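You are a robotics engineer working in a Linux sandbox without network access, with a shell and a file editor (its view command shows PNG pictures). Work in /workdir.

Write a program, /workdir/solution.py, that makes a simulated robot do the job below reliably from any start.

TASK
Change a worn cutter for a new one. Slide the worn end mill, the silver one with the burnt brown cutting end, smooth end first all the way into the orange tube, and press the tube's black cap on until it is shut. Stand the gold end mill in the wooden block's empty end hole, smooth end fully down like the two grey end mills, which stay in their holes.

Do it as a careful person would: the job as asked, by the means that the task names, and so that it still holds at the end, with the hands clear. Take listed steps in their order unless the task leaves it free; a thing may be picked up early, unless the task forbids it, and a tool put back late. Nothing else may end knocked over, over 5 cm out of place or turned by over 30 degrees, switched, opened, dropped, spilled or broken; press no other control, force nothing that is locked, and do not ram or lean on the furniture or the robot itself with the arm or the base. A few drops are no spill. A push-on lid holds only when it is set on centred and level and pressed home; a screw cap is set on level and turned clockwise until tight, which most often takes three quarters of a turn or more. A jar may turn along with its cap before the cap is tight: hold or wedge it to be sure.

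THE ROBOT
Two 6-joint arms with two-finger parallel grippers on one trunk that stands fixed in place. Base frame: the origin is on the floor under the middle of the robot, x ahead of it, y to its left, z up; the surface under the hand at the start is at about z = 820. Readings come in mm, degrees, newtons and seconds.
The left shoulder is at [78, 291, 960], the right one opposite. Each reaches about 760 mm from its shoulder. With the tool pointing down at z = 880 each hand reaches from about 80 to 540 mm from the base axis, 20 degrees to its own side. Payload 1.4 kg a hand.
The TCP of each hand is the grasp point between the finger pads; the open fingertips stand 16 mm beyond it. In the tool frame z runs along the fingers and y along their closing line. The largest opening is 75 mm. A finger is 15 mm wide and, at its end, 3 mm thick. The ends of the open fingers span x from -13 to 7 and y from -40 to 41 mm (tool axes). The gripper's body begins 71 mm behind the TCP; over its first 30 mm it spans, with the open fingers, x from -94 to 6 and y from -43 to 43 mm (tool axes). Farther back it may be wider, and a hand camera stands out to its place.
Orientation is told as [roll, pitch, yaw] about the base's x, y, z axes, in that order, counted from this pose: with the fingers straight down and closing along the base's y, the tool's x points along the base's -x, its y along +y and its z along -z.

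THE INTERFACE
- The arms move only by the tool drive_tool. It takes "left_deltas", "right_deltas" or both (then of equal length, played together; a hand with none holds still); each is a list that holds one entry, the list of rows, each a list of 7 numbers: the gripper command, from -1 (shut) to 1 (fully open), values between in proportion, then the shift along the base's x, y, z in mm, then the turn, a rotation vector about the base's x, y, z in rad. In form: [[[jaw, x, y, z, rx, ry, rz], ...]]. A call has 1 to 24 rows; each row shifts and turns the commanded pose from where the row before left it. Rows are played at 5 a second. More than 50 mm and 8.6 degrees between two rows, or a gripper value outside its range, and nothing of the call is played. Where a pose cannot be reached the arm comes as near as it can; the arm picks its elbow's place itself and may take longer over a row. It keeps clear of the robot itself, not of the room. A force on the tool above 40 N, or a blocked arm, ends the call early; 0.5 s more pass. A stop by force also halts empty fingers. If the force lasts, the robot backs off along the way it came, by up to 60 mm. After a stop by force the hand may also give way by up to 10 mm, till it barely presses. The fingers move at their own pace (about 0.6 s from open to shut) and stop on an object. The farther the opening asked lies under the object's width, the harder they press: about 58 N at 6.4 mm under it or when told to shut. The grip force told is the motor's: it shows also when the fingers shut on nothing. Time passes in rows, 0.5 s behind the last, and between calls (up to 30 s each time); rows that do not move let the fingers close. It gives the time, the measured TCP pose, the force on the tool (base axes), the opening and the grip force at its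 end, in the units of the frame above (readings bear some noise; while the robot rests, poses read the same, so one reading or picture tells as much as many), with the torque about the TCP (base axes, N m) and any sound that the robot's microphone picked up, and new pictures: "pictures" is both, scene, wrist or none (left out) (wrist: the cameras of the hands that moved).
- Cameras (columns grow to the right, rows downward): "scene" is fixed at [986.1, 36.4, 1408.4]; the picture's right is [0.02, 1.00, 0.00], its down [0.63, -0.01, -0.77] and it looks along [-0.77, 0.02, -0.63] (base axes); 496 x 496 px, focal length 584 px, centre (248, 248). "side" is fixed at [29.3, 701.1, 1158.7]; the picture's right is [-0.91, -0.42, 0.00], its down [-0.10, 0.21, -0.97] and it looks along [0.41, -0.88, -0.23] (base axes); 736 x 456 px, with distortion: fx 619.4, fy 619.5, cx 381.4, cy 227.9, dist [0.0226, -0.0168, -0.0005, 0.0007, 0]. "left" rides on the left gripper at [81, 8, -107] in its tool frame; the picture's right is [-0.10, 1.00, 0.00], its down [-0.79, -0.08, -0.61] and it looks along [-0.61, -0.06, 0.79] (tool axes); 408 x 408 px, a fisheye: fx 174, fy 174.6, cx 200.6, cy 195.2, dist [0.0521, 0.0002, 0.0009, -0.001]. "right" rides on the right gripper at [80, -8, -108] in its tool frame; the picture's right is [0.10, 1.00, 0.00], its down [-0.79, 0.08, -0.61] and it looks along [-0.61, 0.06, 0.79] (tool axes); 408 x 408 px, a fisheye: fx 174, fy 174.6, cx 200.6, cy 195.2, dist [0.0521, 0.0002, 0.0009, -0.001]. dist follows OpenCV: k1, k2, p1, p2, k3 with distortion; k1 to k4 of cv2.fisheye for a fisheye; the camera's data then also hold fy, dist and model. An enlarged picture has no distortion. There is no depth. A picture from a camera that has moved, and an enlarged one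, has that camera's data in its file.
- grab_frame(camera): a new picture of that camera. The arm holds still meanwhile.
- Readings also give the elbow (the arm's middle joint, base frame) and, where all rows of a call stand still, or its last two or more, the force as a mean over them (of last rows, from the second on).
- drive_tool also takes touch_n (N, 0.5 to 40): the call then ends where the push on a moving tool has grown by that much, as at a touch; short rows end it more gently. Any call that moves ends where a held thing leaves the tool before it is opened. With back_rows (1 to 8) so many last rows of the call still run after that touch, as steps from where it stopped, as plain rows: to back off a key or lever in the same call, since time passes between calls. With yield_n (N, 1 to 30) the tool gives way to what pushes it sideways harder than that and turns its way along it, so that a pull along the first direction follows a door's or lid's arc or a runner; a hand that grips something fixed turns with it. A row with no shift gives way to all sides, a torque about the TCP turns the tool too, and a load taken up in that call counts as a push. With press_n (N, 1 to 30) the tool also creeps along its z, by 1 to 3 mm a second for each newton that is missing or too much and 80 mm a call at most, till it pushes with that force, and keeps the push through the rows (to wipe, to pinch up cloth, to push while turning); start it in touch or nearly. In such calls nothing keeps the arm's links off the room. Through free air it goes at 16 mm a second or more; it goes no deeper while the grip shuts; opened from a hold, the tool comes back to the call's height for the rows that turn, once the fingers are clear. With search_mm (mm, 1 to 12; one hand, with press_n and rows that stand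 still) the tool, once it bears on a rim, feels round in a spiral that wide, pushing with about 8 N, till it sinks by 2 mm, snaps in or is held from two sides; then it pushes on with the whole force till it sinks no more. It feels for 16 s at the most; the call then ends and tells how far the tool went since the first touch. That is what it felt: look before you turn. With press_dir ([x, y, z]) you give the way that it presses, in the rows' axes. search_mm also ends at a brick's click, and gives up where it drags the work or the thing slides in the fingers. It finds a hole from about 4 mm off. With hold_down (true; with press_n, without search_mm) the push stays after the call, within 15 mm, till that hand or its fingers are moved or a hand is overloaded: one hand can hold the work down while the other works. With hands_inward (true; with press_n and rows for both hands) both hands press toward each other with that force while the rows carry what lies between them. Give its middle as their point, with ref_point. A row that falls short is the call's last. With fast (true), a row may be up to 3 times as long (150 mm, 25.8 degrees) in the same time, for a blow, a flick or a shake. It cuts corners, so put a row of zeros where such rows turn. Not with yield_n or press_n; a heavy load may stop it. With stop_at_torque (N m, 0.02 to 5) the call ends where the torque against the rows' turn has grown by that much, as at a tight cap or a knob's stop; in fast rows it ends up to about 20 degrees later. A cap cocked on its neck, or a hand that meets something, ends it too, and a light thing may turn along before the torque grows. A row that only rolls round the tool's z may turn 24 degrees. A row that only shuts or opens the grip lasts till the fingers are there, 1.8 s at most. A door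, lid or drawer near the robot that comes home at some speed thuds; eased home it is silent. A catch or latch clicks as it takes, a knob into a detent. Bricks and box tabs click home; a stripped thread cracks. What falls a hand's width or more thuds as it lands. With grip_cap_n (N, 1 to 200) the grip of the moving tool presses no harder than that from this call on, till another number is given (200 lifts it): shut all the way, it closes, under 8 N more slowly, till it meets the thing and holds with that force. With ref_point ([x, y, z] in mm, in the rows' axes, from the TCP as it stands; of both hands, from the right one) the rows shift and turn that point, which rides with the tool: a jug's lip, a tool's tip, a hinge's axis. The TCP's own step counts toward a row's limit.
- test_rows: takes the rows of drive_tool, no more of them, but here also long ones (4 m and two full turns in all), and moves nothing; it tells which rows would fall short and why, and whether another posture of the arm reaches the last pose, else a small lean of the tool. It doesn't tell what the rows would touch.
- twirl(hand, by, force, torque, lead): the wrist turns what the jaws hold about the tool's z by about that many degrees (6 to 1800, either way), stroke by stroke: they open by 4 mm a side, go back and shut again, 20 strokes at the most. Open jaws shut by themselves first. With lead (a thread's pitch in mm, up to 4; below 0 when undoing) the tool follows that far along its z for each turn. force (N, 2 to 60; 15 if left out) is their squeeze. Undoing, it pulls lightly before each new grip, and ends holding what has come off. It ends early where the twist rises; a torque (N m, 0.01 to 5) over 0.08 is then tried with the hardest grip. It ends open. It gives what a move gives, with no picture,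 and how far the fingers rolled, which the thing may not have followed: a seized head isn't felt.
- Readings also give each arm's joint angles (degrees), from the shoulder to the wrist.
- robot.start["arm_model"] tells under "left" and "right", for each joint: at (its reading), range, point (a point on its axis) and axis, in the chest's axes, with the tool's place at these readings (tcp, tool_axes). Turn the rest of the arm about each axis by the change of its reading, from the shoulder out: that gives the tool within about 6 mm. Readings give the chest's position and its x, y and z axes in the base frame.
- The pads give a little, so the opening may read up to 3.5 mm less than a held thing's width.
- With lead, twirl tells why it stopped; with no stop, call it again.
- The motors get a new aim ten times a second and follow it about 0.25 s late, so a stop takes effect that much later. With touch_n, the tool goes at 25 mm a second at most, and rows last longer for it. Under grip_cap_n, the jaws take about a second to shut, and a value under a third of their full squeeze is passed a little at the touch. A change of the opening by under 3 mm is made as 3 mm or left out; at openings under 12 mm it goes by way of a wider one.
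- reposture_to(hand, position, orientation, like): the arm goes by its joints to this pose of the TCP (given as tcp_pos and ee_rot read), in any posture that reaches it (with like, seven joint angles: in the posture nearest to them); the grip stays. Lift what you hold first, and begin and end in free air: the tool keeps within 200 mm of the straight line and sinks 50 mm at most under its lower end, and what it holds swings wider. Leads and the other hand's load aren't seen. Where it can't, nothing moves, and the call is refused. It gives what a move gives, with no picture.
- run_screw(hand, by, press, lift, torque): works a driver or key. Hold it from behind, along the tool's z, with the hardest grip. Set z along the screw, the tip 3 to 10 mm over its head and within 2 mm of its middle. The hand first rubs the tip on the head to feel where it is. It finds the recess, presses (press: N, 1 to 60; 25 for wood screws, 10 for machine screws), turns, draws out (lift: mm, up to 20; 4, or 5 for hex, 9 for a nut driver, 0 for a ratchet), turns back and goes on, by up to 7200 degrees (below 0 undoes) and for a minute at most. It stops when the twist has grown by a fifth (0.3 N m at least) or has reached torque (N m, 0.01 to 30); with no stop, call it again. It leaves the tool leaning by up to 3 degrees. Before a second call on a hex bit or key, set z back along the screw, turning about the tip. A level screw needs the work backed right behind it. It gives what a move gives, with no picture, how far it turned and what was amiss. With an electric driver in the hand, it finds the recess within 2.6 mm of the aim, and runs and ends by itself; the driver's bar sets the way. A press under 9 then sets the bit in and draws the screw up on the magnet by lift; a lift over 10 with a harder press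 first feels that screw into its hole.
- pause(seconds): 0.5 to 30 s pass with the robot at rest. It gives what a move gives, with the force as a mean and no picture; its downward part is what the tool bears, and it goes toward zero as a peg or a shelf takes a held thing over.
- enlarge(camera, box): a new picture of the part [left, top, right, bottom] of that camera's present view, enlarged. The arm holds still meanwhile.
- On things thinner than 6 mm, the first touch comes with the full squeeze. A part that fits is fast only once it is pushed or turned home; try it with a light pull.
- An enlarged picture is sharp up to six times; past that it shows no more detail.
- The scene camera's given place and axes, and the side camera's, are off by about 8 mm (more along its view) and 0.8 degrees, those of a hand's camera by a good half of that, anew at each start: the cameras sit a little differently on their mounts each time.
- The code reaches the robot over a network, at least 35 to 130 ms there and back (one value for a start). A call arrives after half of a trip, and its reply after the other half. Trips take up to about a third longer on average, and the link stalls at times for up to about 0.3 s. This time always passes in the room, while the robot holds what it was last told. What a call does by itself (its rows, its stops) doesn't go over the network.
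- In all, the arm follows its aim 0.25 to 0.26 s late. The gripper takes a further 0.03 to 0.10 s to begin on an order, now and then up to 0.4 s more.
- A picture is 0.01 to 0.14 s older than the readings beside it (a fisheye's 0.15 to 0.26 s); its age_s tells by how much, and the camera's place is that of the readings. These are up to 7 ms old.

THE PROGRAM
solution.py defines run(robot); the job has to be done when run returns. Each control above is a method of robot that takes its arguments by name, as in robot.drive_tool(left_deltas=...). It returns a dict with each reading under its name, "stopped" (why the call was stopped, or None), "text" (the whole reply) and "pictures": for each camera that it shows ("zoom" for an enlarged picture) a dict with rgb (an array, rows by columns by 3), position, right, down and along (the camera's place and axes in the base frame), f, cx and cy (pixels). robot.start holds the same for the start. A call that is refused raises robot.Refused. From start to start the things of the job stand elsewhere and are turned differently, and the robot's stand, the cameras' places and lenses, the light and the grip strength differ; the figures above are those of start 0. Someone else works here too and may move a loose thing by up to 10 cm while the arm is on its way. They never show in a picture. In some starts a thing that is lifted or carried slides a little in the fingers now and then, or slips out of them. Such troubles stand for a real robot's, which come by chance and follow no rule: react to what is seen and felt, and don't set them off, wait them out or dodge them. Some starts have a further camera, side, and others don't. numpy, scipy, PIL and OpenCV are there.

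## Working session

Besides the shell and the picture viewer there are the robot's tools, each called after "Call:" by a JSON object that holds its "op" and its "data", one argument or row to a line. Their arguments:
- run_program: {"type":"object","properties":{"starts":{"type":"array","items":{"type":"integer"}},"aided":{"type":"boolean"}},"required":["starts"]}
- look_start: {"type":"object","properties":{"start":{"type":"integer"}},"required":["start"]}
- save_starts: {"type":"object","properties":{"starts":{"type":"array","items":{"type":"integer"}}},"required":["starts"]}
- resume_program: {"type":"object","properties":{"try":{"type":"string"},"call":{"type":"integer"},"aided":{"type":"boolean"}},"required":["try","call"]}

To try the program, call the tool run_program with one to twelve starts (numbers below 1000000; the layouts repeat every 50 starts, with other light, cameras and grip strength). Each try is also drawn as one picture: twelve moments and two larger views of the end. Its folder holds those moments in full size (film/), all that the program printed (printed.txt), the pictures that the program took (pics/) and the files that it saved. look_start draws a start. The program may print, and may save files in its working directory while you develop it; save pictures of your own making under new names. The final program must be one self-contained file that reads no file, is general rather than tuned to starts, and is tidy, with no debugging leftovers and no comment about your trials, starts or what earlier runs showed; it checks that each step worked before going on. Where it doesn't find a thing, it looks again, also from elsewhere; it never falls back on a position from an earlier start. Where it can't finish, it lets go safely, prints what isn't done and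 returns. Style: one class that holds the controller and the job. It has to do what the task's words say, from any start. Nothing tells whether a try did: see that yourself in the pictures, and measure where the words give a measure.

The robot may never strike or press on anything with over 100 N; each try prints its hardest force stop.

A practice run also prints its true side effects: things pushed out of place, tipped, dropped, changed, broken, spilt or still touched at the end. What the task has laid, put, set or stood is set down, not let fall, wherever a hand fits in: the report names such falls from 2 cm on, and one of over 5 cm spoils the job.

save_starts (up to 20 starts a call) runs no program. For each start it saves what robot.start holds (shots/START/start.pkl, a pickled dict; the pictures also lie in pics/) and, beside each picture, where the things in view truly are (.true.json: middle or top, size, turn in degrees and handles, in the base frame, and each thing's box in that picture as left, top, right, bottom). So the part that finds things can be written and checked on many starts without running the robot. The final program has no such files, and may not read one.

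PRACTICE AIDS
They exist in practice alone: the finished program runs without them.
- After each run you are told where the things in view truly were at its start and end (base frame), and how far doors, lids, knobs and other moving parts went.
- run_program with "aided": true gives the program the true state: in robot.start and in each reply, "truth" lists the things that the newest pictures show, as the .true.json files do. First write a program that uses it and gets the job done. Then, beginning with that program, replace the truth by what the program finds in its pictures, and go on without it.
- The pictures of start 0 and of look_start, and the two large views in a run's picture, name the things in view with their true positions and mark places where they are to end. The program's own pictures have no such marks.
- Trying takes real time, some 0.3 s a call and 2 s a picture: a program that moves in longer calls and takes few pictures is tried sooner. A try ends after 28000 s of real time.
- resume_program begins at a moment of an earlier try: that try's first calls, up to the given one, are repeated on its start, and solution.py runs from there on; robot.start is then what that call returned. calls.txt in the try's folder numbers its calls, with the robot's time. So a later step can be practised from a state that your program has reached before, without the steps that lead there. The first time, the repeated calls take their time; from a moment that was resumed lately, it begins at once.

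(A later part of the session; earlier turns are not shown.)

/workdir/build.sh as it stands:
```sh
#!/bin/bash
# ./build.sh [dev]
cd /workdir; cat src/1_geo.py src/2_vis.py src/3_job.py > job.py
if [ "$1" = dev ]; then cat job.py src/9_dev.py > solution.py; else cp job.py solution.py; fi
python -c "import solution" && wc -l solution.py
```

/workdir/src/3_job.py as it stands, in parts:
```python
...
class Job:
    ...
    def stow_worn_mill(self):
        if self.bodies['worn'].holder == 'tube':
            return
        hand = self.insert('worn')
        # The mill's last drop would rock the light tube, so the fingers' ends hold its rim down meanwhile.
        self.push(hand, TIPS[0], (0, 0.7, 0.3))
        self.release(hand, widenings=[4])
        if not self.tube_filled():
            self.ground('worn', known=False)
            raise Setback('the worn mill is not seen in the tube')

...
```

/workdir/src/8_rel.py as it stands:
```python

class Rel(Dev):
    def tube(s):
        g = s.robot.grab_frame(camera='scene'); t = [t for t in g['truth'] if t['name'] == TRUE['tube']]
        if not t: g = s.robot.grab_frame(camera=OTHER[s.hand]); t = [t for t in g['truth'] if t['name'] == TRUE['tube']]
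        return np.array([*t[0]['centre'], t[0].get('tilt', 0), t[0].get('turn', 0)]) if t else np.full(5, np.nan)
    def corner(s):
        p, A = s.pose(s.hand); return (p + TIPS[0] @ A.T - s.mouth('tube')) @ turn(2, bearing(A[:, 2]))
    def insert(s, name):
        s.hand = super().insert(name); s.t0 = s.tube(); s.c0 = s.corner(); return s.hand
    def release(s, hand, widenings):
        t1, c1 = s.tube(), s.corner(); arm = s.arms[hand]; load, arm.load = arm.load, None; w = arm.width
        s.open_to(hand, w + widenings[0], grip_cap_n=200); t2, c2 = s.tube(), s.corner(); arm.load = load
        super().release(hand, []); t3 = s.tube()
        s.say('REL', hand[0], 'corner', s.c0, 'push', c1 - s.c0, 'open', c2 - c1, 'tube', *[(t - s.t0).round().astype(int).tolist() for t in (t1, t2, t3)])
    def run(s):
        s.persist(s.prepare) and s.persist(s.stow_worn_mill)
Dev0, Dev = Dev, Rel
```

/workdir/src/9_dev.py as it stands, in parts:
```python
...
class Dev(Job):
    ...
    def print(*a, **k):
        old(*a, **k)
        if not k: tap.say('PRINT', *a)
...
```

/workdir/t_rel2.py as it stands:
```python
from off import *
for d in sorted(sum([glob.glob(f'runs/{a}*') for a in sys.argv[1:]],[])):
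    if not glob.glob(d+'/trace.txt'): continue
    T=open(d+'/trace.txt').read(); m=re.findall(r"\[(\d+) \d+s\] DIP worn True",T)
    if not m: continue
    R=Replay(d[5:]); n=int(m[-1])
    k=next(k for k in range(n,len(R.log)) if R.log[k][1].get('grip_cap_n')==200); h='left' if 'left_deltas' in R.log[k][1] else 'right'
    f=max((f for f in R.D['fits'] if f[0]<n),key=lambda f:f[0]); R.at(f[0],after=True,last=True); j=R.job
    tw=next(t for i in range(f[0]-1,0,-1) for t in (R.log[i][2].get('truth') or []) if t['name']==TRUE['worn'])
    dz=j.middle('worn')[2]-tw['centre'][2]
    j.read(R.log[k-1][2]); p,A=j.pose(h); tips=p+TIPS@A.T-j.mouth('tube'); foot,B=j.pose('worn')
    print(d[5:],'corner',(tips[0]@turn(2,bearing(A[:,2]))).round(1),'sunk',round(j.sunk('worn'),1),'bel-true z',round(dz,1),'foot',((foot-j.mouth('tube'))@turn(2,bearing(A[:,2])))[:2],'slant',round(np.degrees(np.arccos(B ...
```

Call:
{"op": "run_program", "data": {
  "starts": [515,311,326,101,275,109,123,288,21,3,5,125],
  "aided": true
}}

```text
start 515: the program ran to its end; ended at 282 s after 149 calls; force stops 0; side effects: none; picture: runs/052_start515/film.png
truly, at the start (base frame, mm): worn 12 mm end mill middle [344.0, 100.0, 826.0], turned -90.0 degrees; tube top [430.0, 3.0, 824.0], turned 74.0 degrees; end mill tube middle [430.0, 3.0, 866.0], turned 74.0 degrees; 12 mm end mill middle [458.0, 150.0, 826.0], turned -90.0 degrees; fourth block hole top [620.0, 63.0, 828.0], turned -90.0 degrees; tube cap middle [360.0, 10.0, 829.0], turned -90.0 degrees; tool holder middle [362.0, 503.0, 1087.0], turned -90.0 degrees; 12 mm end mill middle [620.0, 177.0, 869.0], turned -90.0 degrees; 12 mm end mill middle [620.0, 101.0, 869.0], turned -50.0 degrees; collet nut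 middle [620.0, 320.0, 927.0], turned -90.0 degrees; end mill block middle [620.0, 120.0, 838.0], turned -90.0 degrees; tool holder middle [449.0, 511.0, 1082.0], turned -90.0 degrees; collet chuck middle [620.0, 320.0, 882.0], turned -90.0 degrees; collet middle [626.0, -140.0, 844.0], turned -90.0 degrees; collet middle [626.0, -192.0, 844.0], turned -90.0 degrees; tool holder middle [554.0, 517.0, 1090.0], turned -90.0 degrees
truly, at the end (base frame, mm): worn 12 mm end mill middle [428.0, 0.0, 865.0], turned 142.0 degrees; tube top [428.0, 1.0, 824.0], turned 74.0 degrees; end mill tube middle [428.0, 1.0, 866.0], turned 74.0 degrees; 12 mm end mill middle [458.0, 150.0, 826.0], turned -90.0 degrees; fourth block hole top [620.0, 63.0, 828.0], turned -90.0 degrees; tube cap middle [360.0, 10.0, 829.0], turned -90.0 degrees; 12 mm end mill middle [620.0, 101.0, 869.0], turned -50.0 degrees; end mill block middle [620.0, 120.0, 838.0], turned -90.0 degrees; 12 mm end mill middle [620.0, 177.0, 869.0], turned -90.0 degrees; collet middle [626.0, -140.0, 844.0], turned -90.0 degrees; collet middle [626.0, -192.0, 844.0], turned -90.0 degrees; collet middle [676.0, -140.0, 844.0], turned -90.0 degrees; collet tray middle [650.0, -190.0, 829.0], turned -88.0 degrees; collet middle [626.0, -244.0, 844.0], turned -90.0 degrees; collet nut middle [620.0, 320.0, 927.0], turned -90.0 degrees; bench scale tare button middle [764.0, 60.0, 839.0], slid to -0.0 (shut 0.0, open 2.0)
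truly, parts that move: measure button slides from 0 (shut) to 4 (open) mm: -0 at the start, -0 to -0 on the way, -0 at the end; main switch turns from 0 (shut) to 90 (open) degrees: 90 at the start, 90 to 90 on the way, 90 at the end; bench scale tare button slides from 0 (shut) to 2 (open) mm: -0 at the start, -0 to -0 on the way, -0 at the end
Setback: the fingers have lost the worn.

start 311: the program ran to its end; ended at 206 s after 116 calls; force stops 0; side effects: none; picture: runs/052_start311/film.png
truly, at the start (base frame, mm): worn 12 mm end mill middle [443.0, 0.0, 826.0], turned -90.0 degrees; tube top [461.0, -131.0, 824.0], turned -93.0 degrees; end mill tube middle [461.0, -131.0, 866.0], turned -93.0 degrees; 12 mm end mill middle [559.0, 50.0, 826.0], turned -90.0 degrees; fourth block hole top [720.0, -37.0, 828.0], turned -90.0 degrees; tube cap middle [460.0, -90.0, 829.0], turned -90.0 degrees; tool holder middle [462.0, 403.0, 1087.0], turned -90.0 degrees; tool holder middle [549.0, 411.0, 1082.0], turned -90.0 degrees
truly, at the end (base frame, mm): worn 12 mm end mill middle [460.0, -132.0, 865.0], turned 126.0 degrees; tube top [461.0, -131.0, 824.0], turned -93.0 degrees; end mill tube middle [461.0, -131.0, 866.0], turned -93.0 degrees; 12 mm end mill middle [559.0, 50.0, 826.0], turned -90.0 degrees; fourth block hole top [720.0, -37.0, 828.0], turned -90.0 degrees; tube cap middle [460.0, -90.0, 829.0], turned -90.0 degrees; tool holder middle [462.0, 403.0, 1087.0], turned -90.0 degrees; 12 mm end mill middle [720.0, 1.0, 869.0], turned -50.0 degrees; collet middle [726.0, -240.0, 844.0], turned -90.0 degrees; end mill block middle [720.0, 20.0, 838.0], turned -90.0 degrees; collet middle [726.0, -292.0, 844.0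], turned -90.0 degrees; 12 mm end mill middle [720.0, 77.0, 869.0], turned -90.0 degrees; collet middle [776.0, -240.0, 844.0], turned -90.0 degrees; tool holder middle [549.0, 411.0, 1082.0], turned -90.0 degrees; collet middle [726.0, -344.0, 844.0], turned -90.0 degrees; collet tray middle [750.0, -290.0, 829.0], turned -88.0 degrees
truly, parts that move: bench scale tare button slides from 0 (shut) to 2 (open) mm: -0 at the start, -0 to -0 on the way, -0 at the end

start 326: the program ran to its end; ended at 320 s after 176 calls; force stops 0; side effects: none; picture: runs/052_start326/film.png
truly, at the start (base frame, mm): worn 12 mm end mill middle [444.0, 50.0, 826.0], turned -90.0 degrees; tube top [564.0, -56.0, 824.0], turned 152.0 degrees; end mill tube middle [564.0, -56.0, 866.0], turned 152.0 degrees; 12 mm end mill middle [558.0, 100.0, 826.0], turned -90.0 degrees; fourth block hole top [720.0, 13.0, 828.0], turned -90.0 degrees; tube cap middle [460.0, -40.0, 829.0], turned -90.0 degrees; tool holder middle [462.0, 453.0, 1087.0], turned -90.0 degrees; tool holder middle [549.0, 461.0, 1082.0], turned -90.0 degrees; 12 mm end mill middle [720.0, 127.0, 869.0], turned -90.0 degrees
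truly, at the end (base frame, mm): worn 12 mm end mill middle [562.0, -63.0, 865.0], turned 158.0 degrees; tube top [563.0, -61.0, 824.0], turned 134.0 degrees; end mill tube middle [563.0, -61.0, 866.0], turned 134.0 degrees; 12 mm end mill middle [558.0, 100.0, 826.0], turned -90.0 degrees; fourth block hole top [720.0, 13.0, 828.0], turned -90.0 degrees; tube cap middle [460.0, -40.0, 829.0], turned -90.0 degrees; 12 mm end mill middle [720.0, 51.0, 869.0], turned -50.0 degrees; end mill block middle [720.0, 70.0, 838.0], turned -90.0 degrees; collet middle [726.0, -190.0, 844.0], turned -90.0 degrees; 12 mm end mill middle [720.0, 127.0, 869.0], turned -90.0 degrees; collet middle [726.0, -242.0, 844.0], turned -90.0 degrees; tool holder middle [462.0, 453.0, 1087.0], turned -90.0 degrees; collet middle [776.0, -190.0, 844.0], turned -90.0 degrees; collet tray middle [750.0, -240.0, 829.0], turned -88.0 degrees; collet middle [726.0, -294.0, 844.0], turned -90.0 degrees; collet nut middle [720.0, 270.0, 927.0], turned -90.0 degrees
truly, parts that move: bench scale tare button slides from 0 (shut) to 2 (open) mm: -0 at the start, -0 to -0 on the way, -0 at the end; measure button slides from 0 (shut) to 4 (open) mm: -0 at the start, -0 to -0 on the way, -0 at the end
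Setback: the fingers have lost the worn.
Setback: the fingers have lost the worn.
Setback: the fingers have lost the worn.
Setback: the fingers have lost the worn.

start 101: the program ran to its end; ended at 258 s after 141 calls; force stops 0; side effects: none; picture: runs/052_start101/film.png
truly, at the start (base frame, mm): worn 12 mm end mill middle [343.0, 0.0, 826.0], turned -90.0 degrees; tube top [481.0, -77.0, 824.0], turned -151.0 degrees; end mill tube middle [481.0, -77.0, 866.0], turned -151.0 degrees; 12 mm end mill middle [459.0, 50.0, 826.0], turned -90.0 degrees; fourth block hole top [620.0, -37.0, 828.0], turned -90.0 degrees; tool holder middle [362.0, 403.0, 1087.0], turned -90.0 degrees; tube cap middle [360.0, -90.0, 829.0], turned -90.0 degrees; tool holder middle [449.0, 411.0, 1082.0], turned -90.0 degrees; tool holder middle [554.0, 417.0, 1090.0], turned -90.0 degrees; 12 mm end mill middle [620.0, 1.0, 869.0], turned -50.0 degrees; collet middle [626.0, -240.0, 844.0], turned -90.0 degrees; end mill block middle [620.0, 20.0, 838.0], turned -90.0 degrees; 12 mm end mill middle [620.0, 77.0, 869.0], turned -90.0 degrees
truly, at the end (base frame, mm): worn 12 mm end mill middle [479.0, -78.0, 865.0], turned -138.0 degrees; tube top [480.0, -78.0, 824.0], turned -160.0 degrees; end mill tube middle [480.0, -78.0, 866.0], turned -160.0 degrees; 12 mm end mill middle [459.0, 50.0, 826.0], turned -90.0 degrees; fourth block hole top [620.0, -37.0, 828.0], turned -90.0 degrees; tool holder middle [362.0, 403.0, 1087.0], turned -90.0 degrees; 12 mm end mill middle [620.0, 1.0, 869.0], turned -50.0 degrees; tube cap middle [360.0, -90.0, 829.0], turned -90.0 degrees; end mill block middle [620.0, 20.0, 838.0], turned -90.0 degrees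; 12 mm end mill middle [620.0, 77.0, 869.0], turned -90.0 degrees; collet middle [626.0, -240.0, 844.0], turned -90.0 degrees; tool holder middle [449.0, 411.0, 1082.0], turned -90.0 degrees; collet middle [676.0, -240.0, 844.0], turned -90.0 degrees; collet middle [626.0, -292.0, 844.0], turned -90.0 degrees; collet nut middle [620.0, 220.0, 927.0], turned -90.0 degrees; collet tray middle [650.0, -290.0, 829.0], turned -88.0 degrees
truly, parts that move: bench scale tare button slides from 0 (shut) to 2 (open) mm: -0 at the start, -0 to -0 on the way, -0 at the end
Setback: the fingers have lost the worn.

start 275: the program ran to its end; ended at 208 s after 118 calls; force stops 0; side effects: none; picture: runs/052_start275/film.png
truly, at the start (base frame, mm): worn 12 mm end mill middle [394.0, 100.0, 826.0], turned -90.0 degrees; tube top [380.0, 66.0, 824.0], turned -86.0 degrees; end mill tube middle [380.0, 66.0, 866.0], turned -86.0 degrees; 12 mm end mill middle [508.0, 150.0, 826.0], turned -90.0 degrees; fourth block hole top [670.0, 63.0, 828.0], turned -90.0 degrees; tool holder middle [412.0, 503.0, 1087.0], turned -90.0 degrees; collet middle [676.0, -244.0, 844.0], turned -90.0 degrees; collet middle [676.0, -192.0, 844.0], turned -90.0 degrees; tube cap middle [410.0, 10.0, 829.0], turned -90.0 degrees; collet middle [676.0, -140.0, 844.0], turned -90.0 degrees; collet tray middle [700.0, -190.0, 829.0], turned -88.0 degrees; tool holder middle [499.0, 511.0, 1082.0], turned -90.0 degrees; measure button middle [675.0, -485.0, 901.0], slid to -0.0 (shut 0.0, open 4.0); runout button middle [675.0, -540.0, 901.0], slid to -0.0 (shut 0.0, open 4.0); collet middle [726.0, -140.0, 844.0], turned -90.0 degrees; collet nut middle [670.0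, 320.0, 927.0], turned -90.0 degrees
truly, at the end (base frame, mm): worn 12 mm end mill middle [378.0, 67.0, 865.0], turned 68.0 degrees; tube top [379.0, 65.0, 824.0], turned -82.0 degrees; end mill tube middle [379.0, 65.0, 866.0], turned -82.0 degrees; 12 mm end mill middle [508.0, 150.0, 826.0], turned -90.0 degrees; fourth block hole top [670.0, 63.0, 828.0], turned -90.0 degrees; tube cap middle [410.0, 10.0, 829.0], turned -90.0 degrees; 12 mm end mill middle [670.0, 101.0, 869.0], turned -50.0 degrees; 12 mm end mill middle [670.0, 177.0, 869.0], turned -90.0 degrees; end mill block middle [670.0, 120.0, 838.0], turned -90.0 degrees; collet nut middle [670.0, 320.0, 927.0], turned -90.0 degrees; collet middle [676.0, -140.0, 844.0], turned -90.0 degrees; collet chuck middle [670.0, 320.0, 882.0], turned -90.0 degrees; collet middle [676.0, -192.0, 844.0], turned -90.0 degrees; tool holder middle [412.0, 503.0, 1087.0], turned -90.0 degrees; collet middle [726.0, -140.0, 844.0], turned -90.0 degrees
truly, parts that move: measure button slides from 0 (shut) to 4 (open) mm: -0 at the start, -0 to -0 on the way, -0 at the end; runout button slides from 0 (shut) to 4 (open) mm: -0 at the start, -0 to -0 on the way, -0 at the end; cool button slides from 0 (shut) to 4 (open) mm: -0 at the start, -0 to -0 on the way, -0 at the end; bench scale tare button slides from 0 (shut) to 2 (open) mm: -0 at the start, -0 to -0 on the way, -0 at the end

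start 109: the program ran to its end; ended at 212 s after 120 calls; force stops 0; side effects: none; picture: runs/052_start109/film.png
truly, at the start (base frame, mm): worn 12 mm end mill middle [394.0, 50.0, 826.0], turned -90.0 degrees; tube top [549.0, 25.0, 824.0], turned 135.0 degrees; end mill tube middle [549.0, 25.0, 866.0], turned 135.0 degrees; 12 mm end mill middle [509.0, 100.0, 826.0], turned -90.0 degrees; fourth block hole top [670.0, 13.0, 828.0], turned -90.0 degrees; tube cap middle [410.0, -40.0, 829.0], turned -90.0 degrees; tool holder middle [412.0, 453.0, 1087.0], turned -90.0 degrees; tool holder middle [499.0, 461.0, 1082.0], turned -90.0 degrees; 12 mm end mill middle [670.0, 127.0, 869.0], turned -90.0 degrees; collet nut middle [670.0, 270.0, 927.0], turned -90.0 degrees; 12 mm end mill middle [670.0, 51.0, 869.0], turned -50.0 degrees; collet chuck middle [670.0, 270.0, 882.0], turned -90.0 degrees; end mill block middle [670.0, 70.0, 838.0], turned -90.0 degrees; tool holder middle [604.0, 467.0, 1090.0], turned -90.0 degrees
truly, at the end (base frame, mm): worn 12 mm end mill middle [548.0, 24.0, 865.0], turned 138.0 degrees; tube top [549.0, 25.0, 824.0], turned 135.0 degrees; end mill tube middle [549.0, 25.0, 866.0], turned 135.0 degrees; 12 mm end mill middle [509.0, 100.0, 826.0], turned -90.0 degrees; fourth block hole top [670.0, 13.0, 828.0], turned -90.0 degrees; 12 mm end mill middle [670.0, 51.0, 869.0], turned -50.0 degrees; 12 mm end mill middle [670.0, 127.0, 869.0], turned -90.0 degrees; end mill block middle [670.0, 70.0, 838.0], turned -90.0 degrees; tube cap middle [410.0, -40.0, 829.0], turned -90.0 degrees; collet nut middle [670.0, 270.0, 927.0], turned -90.0 degrees; collet middle [676.0, -190.0, 844.0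], turned -90.0 degrees; collet chuck middle [670.0, 270.0, 882.0], turned -90.0 degrees; bench scale tare button middle [814.0, 10.0, 839.0], slid to -0.0 (shut 0.0, open 2.0); collet middle [726.0, -190.0, 844.0], turned -90.0 degrees; collet middle [676.0, -242.0, 844.0], turned -90.0 degrees; taper wiper middle [800.0, 210.0, 873.0], turned -90.0 degrees
truly, parts that move: bench scale tare button slides from 0 (shut) to 2 (open) mm: -0 at the start, -0 to -0 on the way, -0 at the end; measure button slides from 0 (shut) to 4 (open) mm: -0 at the start, -0 to -0 on the way, -0 at the end

start 123: the program ran to its end; ended at 239 s after 140 calls; force stops 0; side effects: none; picture: runs/052_start123/film.png
truly, at the start (base frame, mm): worn 12 mm end mill middle [394.0, 50.0, 826.0], turned -90.0 degrees; tube top [402.0, 10.0, 824.0], turned 169.0 degrees; end mill tube middle [402.0, 10.0, 866.0], turned 169.0 degrees; 12 mm end mill middle [508.0, 100.0, 826.0], turned -90.0 degrees; fourth block hole top [670.0, 13.0, 828.0], turned -90.0 degrees; tube cap middle [410.0, -40.0, 829.0], turned -90.0 degrees; tool holder middle [412.0, 453.0, 1087.0], turned -90.0 degrees; tool holder middle [499.0, 461.0, 1082.0], turned -90.0 degrees; collet nut middle [670.0, 270.0, 927.0], turned -90.0 degrees; 12 mm end mill middle [670.0, 127.0, 869.0], turned -90.0 degrees; 12 mm end mill middle [670.0, 51.0, 869.0], turned -50.0 degrees; collet chuck middle [670.0, 270.0, 882.0], turned -90.0 degrees; end mill block middle [670.0, 70.0, 838.0], turned -90.0 degrees; tool holder middle [604.0, 467.0, 1090.0], turned -90.0 degrees
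truly, at the end (base frame, mm): worn 12 mm end mill middle [401.0, 8.0, 865.0], turned 147.0 degrees; tube top [402.0, 10.0, 824.0], turned 169.0 degrees; end mill tube middle [402.0, 10.0, 866.0], turned 169.0 degrees; 12 mm end mill middle [508.0, 100.0, 826.0], turned -90.0 degrees; fourth block hole top [670.0, 13.0, 828.0], turned -90.0 degrees; tube cap middle [410.0, -40.0, 829.0], turned -90.0 degrees; 12 mm end mill middle [670.0, 51.0, 869.0], turned -50.0 degrees; 12 mm end mill middle [670.0, 127.0, 869.0], turned -90.0 degrees; end mill block middle [670.0, 70.0, 838.0], turned -90.0 degrees; collet middle [676.0, -190.0, 844.0], turned -90.0 degrees; collet nut middle [670.0, 270.0, 927.0], turned -90.0 degrees; collet chuck middle [670.0, 270.0, 882.0], turned -90.0 degrees; collet middle [676.0, -242.0, 844.0], turned -90.0 degrees; collet middle [726.0, -190.0, 844.0], turned -90.0 degrees; collet tray middle [700.0, -240.0, 829.0], turned -88.0 degrees; tool holder middle [412.0, 453.0, 1087.0], turned -90.0 degrees
truly, parts that move: bench scale tare button slides from 0 (shut) to 2 (open) mm: -0 at the start, -0 to -0 on the way, -0 at the end
Setback: the fingers have lost the worn.

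start 288: the program ran to its end; ended at 271 s after 141 calls; force stops 0; side effects: none; picture: runs/052_start288/film.png
truly, at the start (base frame, mm): worn 12 mm end mill middle [394.0, 50.0, 826.0], turned -90.0 degrees; tube top [504.0, -63.0, 824.0], turned -20.0 degrees; end mill tube middle [504.0, -63.0, 866.0], turned -20.0 degrees; 12 mm end mill middle [509.0, 100.0, 826.0], turned -90.0 degrees; fourth block hole top [670.0, 13.0, 828.0], turned -90.0 degrees; tube cap middle [410.0, -40.0, 829.0], turned -90.0 degrees; tool holder middle [412.0, 453.0, 1087.0], turned -90.0 degrees; collet middle [676.0, -190.0, 844.0], turned -90.0 degrees; collet middle [676.0, -242.0, 844.0], turned -90.0 degrees; tool holder middle [499.0, 461.0, 1082.0], turned -90.0 degrees; collet middle [676.0, -294.0, 844.0], turned -90.0 degrees
truly, at the end (base frame, mm): worn 12 mm end mill middle [510.0, -71.0, 865.0], turned 152.0 degrees; tube top [508.0, -69.0, 824.0], turned -18.0 degrees; end mill tube middle [508.0, -69.0, 866.0], turned -18.0 degrees; 12 mm end mill middle [509.0, 100.0, 826.0], turned -90.0 degrees; fourth block hole top [670.0, 13.0, 828.0], turned -90.0 degrees; tube cap middle [410.0, -40.0, 829.0], turned -90.0 degrees; 12 mm end mill middle [670.0, 51.0, 869.0], turned -50.0 degrees; tool holder middle [412.0, 453.0, 1087.0], turned -90.0 degrees; collet middle [676.0, -190.0, 844.0], turned -90.0 degrees; end mill block middle [670.0, 70.0, 838.0], turned -90.0 degrees; 12 mm end mill middle [670.0, 127.0, 869.0], turned -90.0 degrees; collet middle [676.0, -242.0, 844.0], turned -90.0 degrees; collet middle [726.0, -190.0, 844.0], turned -90.0 degrees; collet tray middle [700.0, -240.0, 829.0], turned -88.0 degrees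; collet middle [676.0, -294.0, 844.0], turned -90.0 degrees; tool holder middle [499.0, 461.0, 1082.0], turned -90.0 degrees
truly, parts that move: bench scale tare button slides from 0 (shut) to 2 (open) mm: -0 at the start, -0 to -0 on the way, -0 at the end; measure button slides from 0 (shut) to 4 (open) mm: -0 at the start, -0 to -0 on the way, -0 at the end
Setback: the fingers have lost the worn.

start 21: the program ran to its end; ended at 211 s after 123 calls; force stops 0; side effects: none; picture: runs/052_start21/film.png
truly, at the start (base frame, mm): worn 12 mm end mill middle [444.0, 100.0, 826.0], turned -90.0 degrees; tube top [434.0, -65.0, 824.0], turned 51.0 degrees; end mill tube middle [434.0, -65.0, 866.0], turned 51.0 degrees; 12 mm end mill middle [559.0, 150.0, 826.0], turned -90.0 degrees; fourth block hole top [720.0, 63.0, 828.0], turned -90.0 degrees; tube cap middle [460.0, 10.0, 829.0], turned -90.0 degrees; tool holder middle [462.0, 503.0, 1087.0], turned -90.0 degrees; tool holder middle [549.0, 511.0, 1082.0], turned -90.0 degrees
truly, at the end (base frame, mm): worn 12 mm end mill middle [433.0, -65.0, 865.0], turned 143.0 degrees; tube top [434.0, -65.0, 824.0], turned 51.0 degrees; end mill tube middle [434.0, -65.0, 866.0], turned 51.0 degrees; 12 mm end mill middle [559.0, 150.0, 826.0], turned -90.0 degrees; fourth block hole top [720.0, 63.0, 828.0], turned -90.0 degrees; tube cap middle [460.0, 10.0, 829.0], turned -90.0 degrees; tool holder middle [462.0, 503.0, 1087.0], turned -90.0 degrees; collet middle [726.0, -140.0, 844.0], turned -90.0 degrees; 12 mm end mill middle [720.0, 101.0, 869.0], turned -50.0 degrees; collet middle [726.0, -192.0, 844.0], turned -90.0 degrees; end mill block middle [720.0,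 120.0, 838.0], turned -90.0 degrees; collet middle [726.0, -244.0, 844.0], turned -90.0 degrees; collet middle [776.0, -140.0, 844.0], turned -90.0 degrees; collet tray middle [750.0, -190.0, 829.0], turned -88.0 degrees; tool holder middle [549.0, 511.0, 1082.0], turned -90.0 degrees; 12 mm end mill middle [720.0, 177.0, 869.0], turned -90.0 degrees
truly, parts that move: bench scale tare button slides from 0 (shut) to 2 (open) mm: -0 at the start, -0 to -0 on the way, -0 at the end
Setback: the fingers have lost the worn.

start 3: the program ran to its end; ended at 204 s after 116 calls; force stops 0; side effects: none; picture: runs/052_start3/film.png
truly, at the start (base frame, mm): worn 12 mm end mill middle [344.0, 100.0, 826.0], turned -90.0 degrees; tube top [398.0, -117.0, 824.0], turned -130.0 degrees; end mill tube middle [398.0, -117.0, 866.0], turned -130.0 degrees; 12 mm end mill middle [459.0, 150.0, 826.0], turned -90.0 degrees; fourth block hole top [620.0, 63.0, 828.0], turned -90.0 degrees; tube cap middle [360.0, 10.0, 829.0], turned -90.0 degrees; 12 mm end mill middle [620.0, 177.0, 869.0], turned -90.0 degrees; 12 mm end mill middle [620.0, 101.0, 869.0], turned -50.0 degrees; end mill block middle [620.0, 120.0, 838.0], turned -90.0 degrees; collet nut middle [620.0, 320.0, 927.0], turned -90.0 degrees; collet middle [626.0, -140.0, 844.0], turned -90.0 degrees; collet middle [626.0, -192.0, 844.0], turned -90.0 degrees; collet middle [626.0, -244.0, 844.0], turned -90.0 degrees; tool holder middle [449.0, 511.0, 1082.0], turned -90.0 degrees; collet chuck middle [620.0, 320.0, 882.0], turned -90.0 degrees; collet tray middle [650.0, -190.0, 829.0], turned -88.0 degrees
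truly, at the end (base frame, mm): worn 12 mm end mill middle [397.0, -119.0, 865.0], turned 134.0 degrees; tube top [398.0, -118.0, 824.0], turned -130.0 degrees; end mill tube middle [398.0, -118.0, 866.0], turned -130.0 degrees; 12 mm end mill middle [459.0, 150.0, 826.0], turned -90.0 degrees; fourth block hole top [620.0, 63.0, 828.0], turned -90.0 degrees; tool holder middle [362.0, 503.0, 1087.0], turned -90.0 degrees; tube cap middle [360.0, 10.0, 829.0], turned -90.0 degrees; collet middle [626.0, -140.0, 844.0], turned -90.0 degrees; collet middle [626.0, -192.0, 844.0], turned -90.0 degrees; tool holder middle [449.0, 511.0, 1082.0], turned -90.0 degrees; collet middle [626.0, -244.0, 844.0], turned -90.0 degrees; collet tray middle [650.0, -190.0, 829.0], turned -88.0 degrees; collet middle [676.0, -140.0, 844.0], turned -90.0 degrees; 12 mm end mill middle [620.0, 101.0, 869.0], turned -50.0 degrees; end mill block middle [620.0, 120.0, 838.0], turned -90.0 degrees; 12 mm end mill middle [620.0, 177.0, 869.0], turned -90.0 degrees
truly, parts that move: bench scale tare button slides from 0 (shut) to 2 (open) mm: -0 at the start, -0 to -0 on the way, -0 at the end; measure button slides from 0 (shut) to 4 (open) mm: -0 at the start, -0 to -0 on the way, -0 at the end; runout button slides from 0 (shut) to 4 (open) mm: -0 at the start, -0 to -0 on the way, -0 at the end; cool button slides from 0 (shut) to 4 (open) mm: -0 at the start, -0 to -0 on the way, -0 at the end; main switch turns from 0 (shut) to 90 (open) degrees: 90 at the start, 90 to 90 on the way, 90 at the end

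start 5: the program ran to its end; ended at 216 s after 118 calls; force stops 0; side effects: none; picture: runs/052_start5/film.png
truly, at the start (base frame, mm): worn 12 mm end mill middle [444.0, 50.0, 826.0], turned -90.0 degrees; tube top [450.0, -104.0, 824.0], turned -123.0 degrees; end mill tube middle [450.0, -104.0, 866.0], turned -123.0 degrees; 12 mm end mill middle [559.0, 100.0, 826.0], turned -90.0 degrees; fourth block hole top [720.0, 13.0, 828.0], turned -90.0 degrees; tool holder middle [462.0, 453.0, 1087.0], turned -90.0 degrees; tool holder middle [549.0, 461.0, 1082.0], turned -90.0 degrees; tube cap middle [460.0, -40.0, 829.0], turned -90.0 degrees; tool holder middle [654.0, 467.0, 1090.0], turned -90.0 degrees
truly, at the end (base frame, mm): worn 12 mm end mill middle [449.0, -106.0, 865.0], turned 129.0 degrees; tube top [450.0, -104.0, 824.0], turned -123.0 degrees; end mill tube middle [450.0, -104.0, 866.0], turned -123.0 degrees; 12 mm end mill middle [559.0, 100.0, 826.0], turned -90.0 degrees; fourth block hole top [720.0, 13.0, 828.0], turned -90.0 degrees; tube cap middle [460.0, -40.0, 829.0], turned -90.0 degrees; tool holder middle [462.0, 453.0, 1087.0], turned -90.0 degrees; collet middle [726.0, -190.0, 844.0], turned -90.0 degrees; 12 mm end mill middle [720.0, 51.0, 869.0], turned -50.0 degrees; collet middle [726.0, -242.0, 844.0], turned -90.0 degrees; end mill block middle [720.0, 70.0, 838.0], turned -90.0 degrees; collet middle [726.0, -294.0, 844.0], turned -90.0 degrees; collet middle [776.0, -190.0, 844.0], turned -90.0 degrees; tool holder middle [549.0, 461.0, 1082.0], turned -90.0 degrees; 12 mm end mill middle [720.0, 127.0, 869.0], turned -90.0 degrees; collet tray middle [750.0, -240.0, 829.0], turned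 -88.0 degrees
truly, parts that move: bench scale tare button slides from 0 (shut) to 2 (open) mm: -0 at the start, -0 to -0 on the way, -0 at the end

start 125: the program ran to its end; ended at 265 s after 144 calls; force stops 0; side effects: none; picture: runs/052_start125/film.png
truly, at the start (base frame, mm): worn 12 mm end mill middle [394.0, 100.0, 826.0], turned -90.0 degrees; tube top [380.0, 66.0, 824.0], turned -86.0 degrees; end mill tube middle [380.0, 66.0, 866.0], turned -86.0 degrees; 12 mm end mill middle [508.0, 150.0, 826.0], turned -90.0 degrees; fourth block hole top [670.0, 63.0, 828.0], turned -90.0 degrees; tube cap middle [410.0, 10.0, 829.0], turned -90.0 degrees; tool holder middle [412.0, 503.0, 1087.0], turned -90.0 degrees; tool holder middle [499.0, 511.0, 1082.0], turned -90.0 degrees; 12 mm end mill middle [670.0, 177.0, 869.0], turned -90.0 degrees; collet nut middle [670.0, 320.0, 927.0], turned -90.0 degrees; 12 mm end mill middle [670.0, 101.0, 869.0], turned -50.0 degrees; end mill block middle [670.0, 120.0, 838.0], turned -90.0 degrees; collet chuck middle [670.0, 320.0, 882.0], turned -90.0 degrees
truly, at the end (base frame, mm): worn 12 mm end mill middle [379.0, 61.0, 865.0], turned 147.0 degrees; tube top [379.0, 63.0, 824.0], turned -80.0 degrees; end mill tube middle [379.0, 63.0, 866.0], turned -80.0 degrees; 12 mm end mill middle [508.0, 150.0, 826.0], turned -90.0 degrees; fourth block hole top [670.0, 63.0, 828.0], turned -90.0 degrees; tube cap middle [410.0, 10.0, 829.0], turned -90.0 degrees; 12 mm end mill middle [670.0, 101.0, 869.0], turned -50.0 degrees; 12 mm end mill middle [670.0, 177.0, 869.0], turned -90.0 degrees; end mill block middle [670.0, 120.0, 838.0], turned -90.0 degrees; collet nut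 middle [670.0, 320.0, 927.0], turned -90.0 degrees; collet middle [676.0, -140.0, 844.0], turned -90.0 degrees; collet chuck middle [670.0, 320.0, 882.0], turned -90.0 degrees; collet middle [676.0, -192.0, 844.0], turned -90.0 degrees; tool holder middle [412.0, 503.0, 1087.0], turned -90.0 degrees; collet middle [726.0, -140.0, 844.0], turned -90.0 degrees
truly, parts that move: bench scale tare button slides from 0 (shut) to 2 (open) mm: -0 at the start, -0 to -0 on the way, -0 at the end
Setback: the fingers have lost the worn.
```

```bash
cd /workdir && grep -H "REL" runs/052_*/trace.txt | sed 's/runs.052_start//; s/.trace.txt//' | cut -c1-200
```

```text
101:[135 243s] REL r corner [-5.8 -0.4  2.2] push [-0.9 -0.4 -0.8] open [1.  0.4 1. ] tube [0, 0, 0, 0, 0] [-1, -1, 0, 0, 0] [-1, -1, 0, 0, 0]
109:[113 197s] REL r corner [-3.7  0.2  1.4] push [-1.  -0.  -0.7] open [ 0.2 -0.2  0.2] tube [0, 0, 0, 0, 0] [0, 0, 0, 0, 0] [0, 0, 0, 0, 0]
123:[135 227s] REL r corner [-2.2 -1.   3.1] push [-1.8  0.  -2.4] open [1.3 0.1 1.3] tube [0, 0, 0, 0, 0] [0, 0, 0, 0, 0] [0, 0, 0, 0, 0]
125:[138 251s] REL l corner [2.2 0.7 1.7] push [-0.  -0.2 -0.6] open [0.5 0.2 0.4] tube [0, 0, 0, 0, 0] [-1, -3, 0, 0, 0] [-1, -3, 0, 0, 0]
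21:[117 195s] REL l corner [-2.5 -0.5  2.8] push [-0.7 -0.5 -1.1] open [0.4 0.1 1. ] tube [0, 0, 0, 0, 0] [0, 0, 0, 0, 0] [0, 0, 0, 0, 0]
275:[112 193s] REL l corner [-1.5  0.5  1.6] push [-0.5 -0.3 -0.4] open [0.5 0.2 0.8] tube [0, 0, 0, 0, 0] [-1, -1, 0, 0, 0] [-1, -1, 0, 0, 0]
288:[135 256s] REL r corner [-1.6 -0.5  2.2] push [-1.2 -0.1 -1.6] open [1.  0.1 1.2] tube [0, 0, 0, 0, 0] [4, -6, 0, 0, 0] [4, -6, 0, 0, 0]
3:[110 190s] REL r corner [-3.7 -0.3  1.5] push [-0.9 -0.2 -0.8] open [0.5 0.1 0.5] tube [0, 0, 0, 0, 0] [0, -1, 0, 0, 0] [0, -1, 0, 0, 0]
311:[110 191s] REL r corner [-1.9  0.   1.6] push [-0.8  0.2 -1. ] open [ 0.4 -0.2  0.5] tube [0, 0, 0, 0, 0] [0, 0, 0, 0, 0] [0, 0, 0, 0, 0]
326:[170 307s] REL r corner [-2.2 -0.3  2.3] push [-1.3  0.  -2. ] open [ 0.9 -0.2  1.3] tube [0, 0, 0, 0, 0] [-1, -5, 0, 0, 0] [-1, -5, 0, 0, 0]
5:[112 201s] REL r corner [-1.3  0.5  2. ] push [-1.4  0.2 -1.8] open [1.6 0.2 1.4] tube [0, 0, 0, 0, 0] [0, 0, 0, 0, 0] [0, 0, 0, 0, 0]
515:[143 269s] REL r corner [-0.1 -0.   0.8] push [-1.2 -0.5 -1.8] open [ 0.4 -0.3  0.7] tube [-1, -1, 0, 0, 0] [-2, -1, 0, 0, 0] [-2, -1, 0, 0, 0]
```

```bash
cd /workdir && for d in 027_start21 028_start21 029_start21 030_start13 031_start21; do echo "== $d"; tail -n 12 runs/$d/solution.py | cut -c1-230; echo --; cut -c1-200 runs/$d/printed.txt | head -12; done
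```

```text
== 027_start21
CALLS=[('drive_tool', {'left_deltas': [[[-1.0, -1.3138652191660185, 0.46142555337267055, -7.607126338805074, -0.0016432164146492048, 0.002570892783440211, -0.0030441186342002884], [-1.0, -0.08579253246466578, 0.11924560438382059, 
def run(robot):
    robot.enlarge(**{'camera': 'right', 'box': [145, 85, 255, 195]})
    for k,kw in CALLS:
        r=getattr(robot,k)(**kw); h='left' if 'left_deltas' in kw else 'right'
        print(r[h+'_tcp_pos'],r[h+'_ee_rot'],[l for l in r['text'].split('\n') if 'heard' in l])
        robot.enlarge(**{'camera': 'right', 'box': [145, 85, 255, 195]})
--
[420.6, -53.5, 925.0] [-13.2, -69.3, -32.9] []
[421.9, -54.9, 928.4] [-14.1, -70.2, -32.1] []
[423.0, -56.4, 931.7] [-14.5, -71.0, -31.6] []
[423.0, -56.4, 931.7] [-14.5, -71.0, -31.7] []
[422.6, -57.1, 956.0] [-14.6, -71.1, -31.7] []
[422.7, -57.8, 1010.3] [-14.2, -70.9, -32.0] []
== 028_start21
CALLS=[('drive_tool', {'left_deltas': [[[-0.2293333333333334, -2.49775132023575, 12.437952795196153, -2.6704467431359262, 0.027848931200258165, 0.027860327654421996, 0.01581784000206886], [-0.2293333333333334, -3.4567668876982793,
def run(robot):
    robot.grab_frame(**{'camera': 'scene'})
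    for k,kw in CALLS:
        r=getattr(robot,k)(**kw); h='left' if 'left_deltas' in kw else 'right'
        print(r[h+'_tcp_pos'],r[h+'_ee_rot'],[l for l in r['text'].split('\n') if 'heard' in l])
        robot.grab_frame(**{'camera': 'scene'})
--
[197.5, 218.3, 1037.4] [-4.9, -22.6, -23.0] []
[176.7, 380.3, 1037.3] [-4.9, -20.2, 43.2] []
[361.6, -210.8, 1004.8] [-2.4, -52.5, 65.8] []
[443.3, -66.5, 1027.8] [-2.9, -18.5, 37.9] []
== 029_start21
def run(robot):
    for i in range(14):
        r=robot.grab_frame(camera='right')
        print(r.get('time_s'),[(t['name'][:9],t['centre'],t.get('tilt')) for t in r['truth'] if t['name'] in('end mill tube','worn 12 mm end mill')])
--
None [('worn 12 m', [504.0, -117.0, 829.0], 91), ('end mill ', [496.0, -118.0, 832.0], 91)]
None [('worn 12 m', [504.0, -117.0, 829.0], 91), ('end mill ', [496.0, -118.0, 832.0], 91)]
None [('worn 12 m', [504.0, -117.0, 829.0], 91), ('end mill ', [496.0, -118.0, 832.0], 91)]
None [('worn 12 m', [504.0, -117.0, 829.0], 91), ('end mill ', [496.0, -118.0, 832.0], 91)]
None [('worn 12 m', [504.0, -117.0, 829.0], 91), ('end mill ', [496.0, -118.0, 832.0], 91)]
None [('worn 12 m', [504.0, -117.0, 829.0], 91), ('end mill ', [496.0, -118.0, 832.0], 91)]
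None [('worn 12 m', [504.0, -117.0, 829.0], 91), ('end mill ', [496.0, -118.0, 832.0], 91)]
None [('worn 12 m', [504.0, -117.0, 829.0], 91), ('end mill ', [496.0, -118.0, 832.0], 91)]
None [('worn 12 m', [504.0, -117.0, 829.0], 91), ('end mill ', [496.0, -118.0, 832.0], 91)]
None [('worn 12 m', [504.0, -117.0, 829.0], 91), ('end mill ', [496.0, -118.0, 832.0], 91)]
None [('worn 12 m', [504.0, -117.0, 829.0], 91), ('end mill ', [496.0, -118.0, 832.0], 91)]
None [('worn 12 m', [504.0, -117.0, 829.0], 91), ('end mill ', [496.0, -118.0, 832.0], 91)]
== 030_start13
def run(robot):
    for i in range(16):
        r=robot.drive_tool(left_deltas=[[[-1,0,0,3 if i<8 else 10,0,0,0]]],pictures='wrist')
        print(r['left_tcp_pos'],r['left_grip_width'],r['left_finger_force'],[(t['centre'],t.get('tilt')) for t in r['truth'] if t['name']=='worn 12 mm end mill'],r['stopped'])
--
[418.2, 156.2, 834.0] 10.9 60.2 [([399.0, 126.0, 826.0], 90)] None
[417.9, 155.9, 834.2] 10.9 60.3 [([399.0, 126.0, 826.0], 90)] None
[417.2, 155.5, 834.2] 10.9 59.6 [([398.0, 127.0, 826.0], 90)] None
[415.5, 156.5, 834.8] 10.9 59.9 [([396.0, 128.0, 826.0], 90)] None
[415.2, 157.6, 835.6] 10.9 60.3 [([395.0, 128.0, 827.0], 90)] None
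[413.9, 157.3, 836.8] 10.9 60.1 [([394.0, 128.0, 828.0], 90)] None
[412.9, 157.6, 837.8] 10.9 60.3 [([393.0, 128.0, 829.0], 90)] None
[413.7, 157.6, 841.2] 10.9 59.7 [([394.0, 128.0, 833.0], 90)] None
[414.1, 157.3, 854.1] 0.0 46.2 [([393.0, 129.0, 826.0], 90)] stopped in row 1 (left hand): the held thing left the tool; the commanded pose is now the measured one
[410.8, 157.5, 856.6] 0.0 45.9 [([393.0, 129.0, 826.0], 90)] None
[411.6, 157.8, 867.5] 0.0 46.0 [([393.0, 129.0, 826.0], 90)] None
[411.3, 158.2, 876.5] 0.0 46.3 [([393.0, 129.0, 826.0], 90)] None
== 031_start21
def run(robot):
    for cap in (8,5,3,2,1,1,1):
        r=robot.drive_tool(left_deltas=[[[-1,0,0,0,0,0,0]]*10],grip_cap_n=cap)
        p=robot.grab_frame(camera='right')
        print(cap,r['left_tcp_pos'],r['left_grip_width'],r['left_finger_force'],[(t['centre'],t.get('tilt')) for t in p['truth'] if t['name'] in('worn 12 mm end mill','end mill tube')],r['stopped'])
--
8 [420.1, -53.7, 925.0] 11.5 9.2 [([432.0, -64.0, 886.0], 0), ([434.0, -65.0, 866.0], 0)] None
5 [420.1, -53.7, 925.0] 11.5 8.9 [([432.0, -64.0, 886.0], 0), ([434.0, -65.0, 866.0], 0)] None
3 [420.4, -54.1, 924.9] 11.5 5.7 [([433.0, -65.0, 886.0], 0), ([434.0, -65.0, 866.0], 0)] None
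2 [420.4, -54.1, 924.9] 11.5 6.3 [([433.0, -65.0, 886.0], 0), ([434.0, -65.0, 866.0], 0)] None
1 [419.9, -54.4, 925.1] 11.5 5.6 [([433.0, -65.0, 886.0], 0), ([434.0, -65.0, 866.0], 0)] None
1 [419.8, -54.5, 925.0] 11.5 5.9 [([433.0, -65.0, 886.0], 0), ([434.0, -65.0, 866.0], 0)] None
1 [421.0, -53.3, 925.2] 11.5 5.8 [([433.0, -65.0, 886.0], 0), ([434.0, -65.0, 866.0], 0)] None
```

```bash
cd /workdir && python3 -c "
import glob,cv2,numpy as np
f=sorted(glob.glob('runs/027_start21/pics/*zoom*.png')); print(len(f),f[:8])
im=[cv2.resize(cv2.imread(x),(300,300)) for x in f[-7:][:4]]
cv2.imwrite('a.png',np.hstack(im))"; timeout 300 python3 t_rel2.py 020 021 023 024 025 026 2>&1 | cut -c1-150
```

```text
7 ['runs/027_start21/pics/127_zoom.png', 'runs/027_start21/pics/129_zoom.png', 'runs/027_start21/pics/131_zoom.png', 'runs/027_start21/pics/133_zoom.png', 'runs/027_start21/pics/136_zoom.png', 'runs/027_start21/pics/138_zoom.png', 'runs/027_start21/pics/140_zoom.png']
020_start3 corner [7.5 1.3 3.1] sunk 62.7 bel-true z 1.9 foot [11.8  0.9] slant 0.8 Fz 2.2
021_start0 corner [-2.8  1.1  3.2] sunk 63.1 bel-true z 1.0 foot [-0.6  0.8] slant 0.3 Fz 2.3
021_start3 corner [-1.6 -0.2  2.8] sunk 63.8 bel-true z 0.4 foot [-0.3 -0.4] slant 0.1 Fz 0.6
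023_start0 corner [-3.7  0.8  3.4] sunk 63.4 bel-true z -0.8 foot [-0.5  0.8] slant 0.1 Fz 0.6
023_start22 corner [-4.  -0.   2.7] sunk 64.9 bel-true z -0.5 foot [-1.3  0.1] slant 0.3 Fz 0.5
023_start9 corner [-3.3 -1.3  1.3] sunk 66.1 bel-true z -0.4 foot [-0.8 -1.6] slant 0.4 Fz 1.1
024_start20 corner [-0.2 -1.1  2.1] sunk 66.2 bel-true z -0.5 foot [-0.3 -1. ] slant 0.2 Fz 1.5
024_start9 corner [-2.  -0.3  1.8] sunk 66.3 bel-true z -0.2 foot [-0.2 -0.5] slant 0.2 Fz 1.0
025_start11 corner [-2.1 -0.1  2. ] sunk 65.3 bel-true z -0.3 foot [0.5 0.2] slant 0.1 Fz -1.2
025_start17 corner [-1.2  0.   3.9] sunk 63.2 bel-true z -0.6 foot [ 0.3 -0.1] slant 0.0 Fz -0.4
025_start18 corner [-1.1 -0.1  3.7] sunk 65.6 bel-true z -0.3 foot [ 0.8 -0.2] slant 0.2 Fz 1.3
025_start23 corner [-2.7  0.6  2.8] sunk 64.3 bel-true z -0.7 foot [-0.7  0.6] slant 0.2 Fz 0.8
025_start25 corner [-2.   0.6  2.5] sunk 68.5 bel-true z -0.3 foot [-1.5 -0. ] slant 0.3 Fz 2.1
025_start4 corner [-1.5  0.4  3.6] sunk 62.9 bel-true z 0.1 foot [0.1 0.1] slant 0.1 Fz 1.4
025_start5 corner [-1.7 -0.3  3.3] sunk 62.5 bel-true z -0.4 foot [ 1.3 -0.3] slant 0.2 Fz 0.6
025_start6 corner [-3.2 -0.3  2.4] sunk 63.6 bel-true z -0.1 foot [ 0.3 -0.2] slant 0.1 Fz 0.7
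026_start1 corner [-3.8  0.2  2.4] sunk 62.1 bel-true z -0.2 foot [-1.2  0.4] slant 0.3 Fz 0.6
026_start11 corner [-3.9  0.4  0.9] sunk 67.8 bel-true z -0.7 foot [-1.4  0.6] slant 0.3 Fz 0.8
026_start13 corner [ 1.7 -0.3  3.5] sunk 63.8 bel-true z -0.3 foot [ 1.2 -0.7] slant 0.3 Fz 1.8
026_start14 corner [-4.1 -0.6  1.8] sunk 65.8 bel-true z -0.9 foot [-1.7 -0.7] slant 0.4 Fz 2.0
026_start17 corner [-4.8  0.9  2.6] sunk 62.3 bel-true z -0.2 foot [-1.1  1.3] slant 0.5 Fz 1.2
026_start18 corner [0.  0.3 1.7] sunk 66.4 bel-true z -0.5 foot [0.4 0. ] slant 0.3 Fz 0.8
026_start19 corner [-2.7  0.5  2.2] sunk 64.6 bel-true z -0.6 foot [0.2 0.8] slant 0.2 Fz 1.9
026_start21 corner [-0.6 -0.3  1.5] sunk 66.7 bel-true z -0.2 foot [-1.2 -0.4] slant 0.4 Fz 1.2
026_start23 corner [-2.6  0.5  3.2] sunk 62.4 bel-true z -0.6 foot [-0.9  0.3] slant 0.3 Fz 1.4
026_start26 corner [-2.2  0.6  2.2] sunk 65.7 bel-true z -0.4 foot [0.8 0.4] slant 0.2 Fz 1.1
026_start4 corner [-2.9 -0.4  2.9] sunk 63.9 bel-true z -0.2 foot [-0.6 -0.3] slant 0.3 Fz 1.4
026_start5 corner [-2.9 -0.   3.2] sunk 62.9 bel-true z 0.1 foot [-0.6 -0.3] slant 0.2 Fz 1.1
```

View /workdir/a.png

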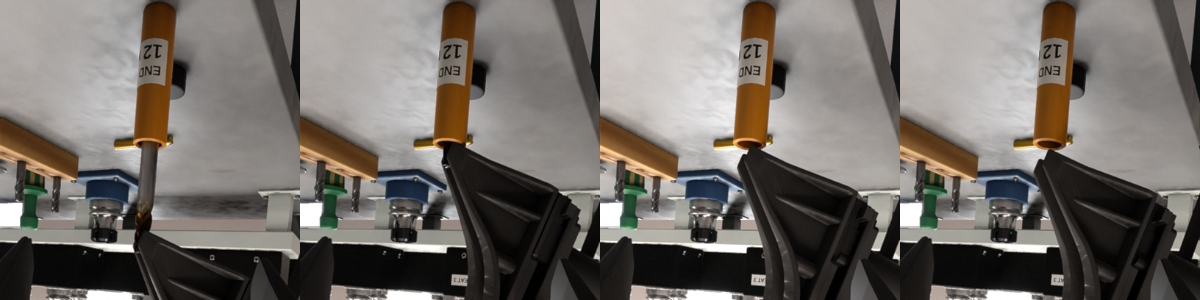

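```bash
cd /workdir && mv src/8_rel.py old/ && sed -i 's/self.push(hand, TIPS\[0\], (0, 0.7, 0.3))/self.push(hand, TIPS[0], (0, 0.7, 1.5))/' src/3_job.py && ./build.sh && diff solution.py old/solution_v7.py && echo same as v7; grep -nE "open\(|pickle|truth|TODO|import " solution.py
```

```text
1680 solution.py
same as v7
6:import collections
7:import contextlib
8:import copy
9:import itertools
10:from types import SimpleNamespace
12:import cv2
13:import numpy as np
14:from scipy.spatial.transform import Rotation
```

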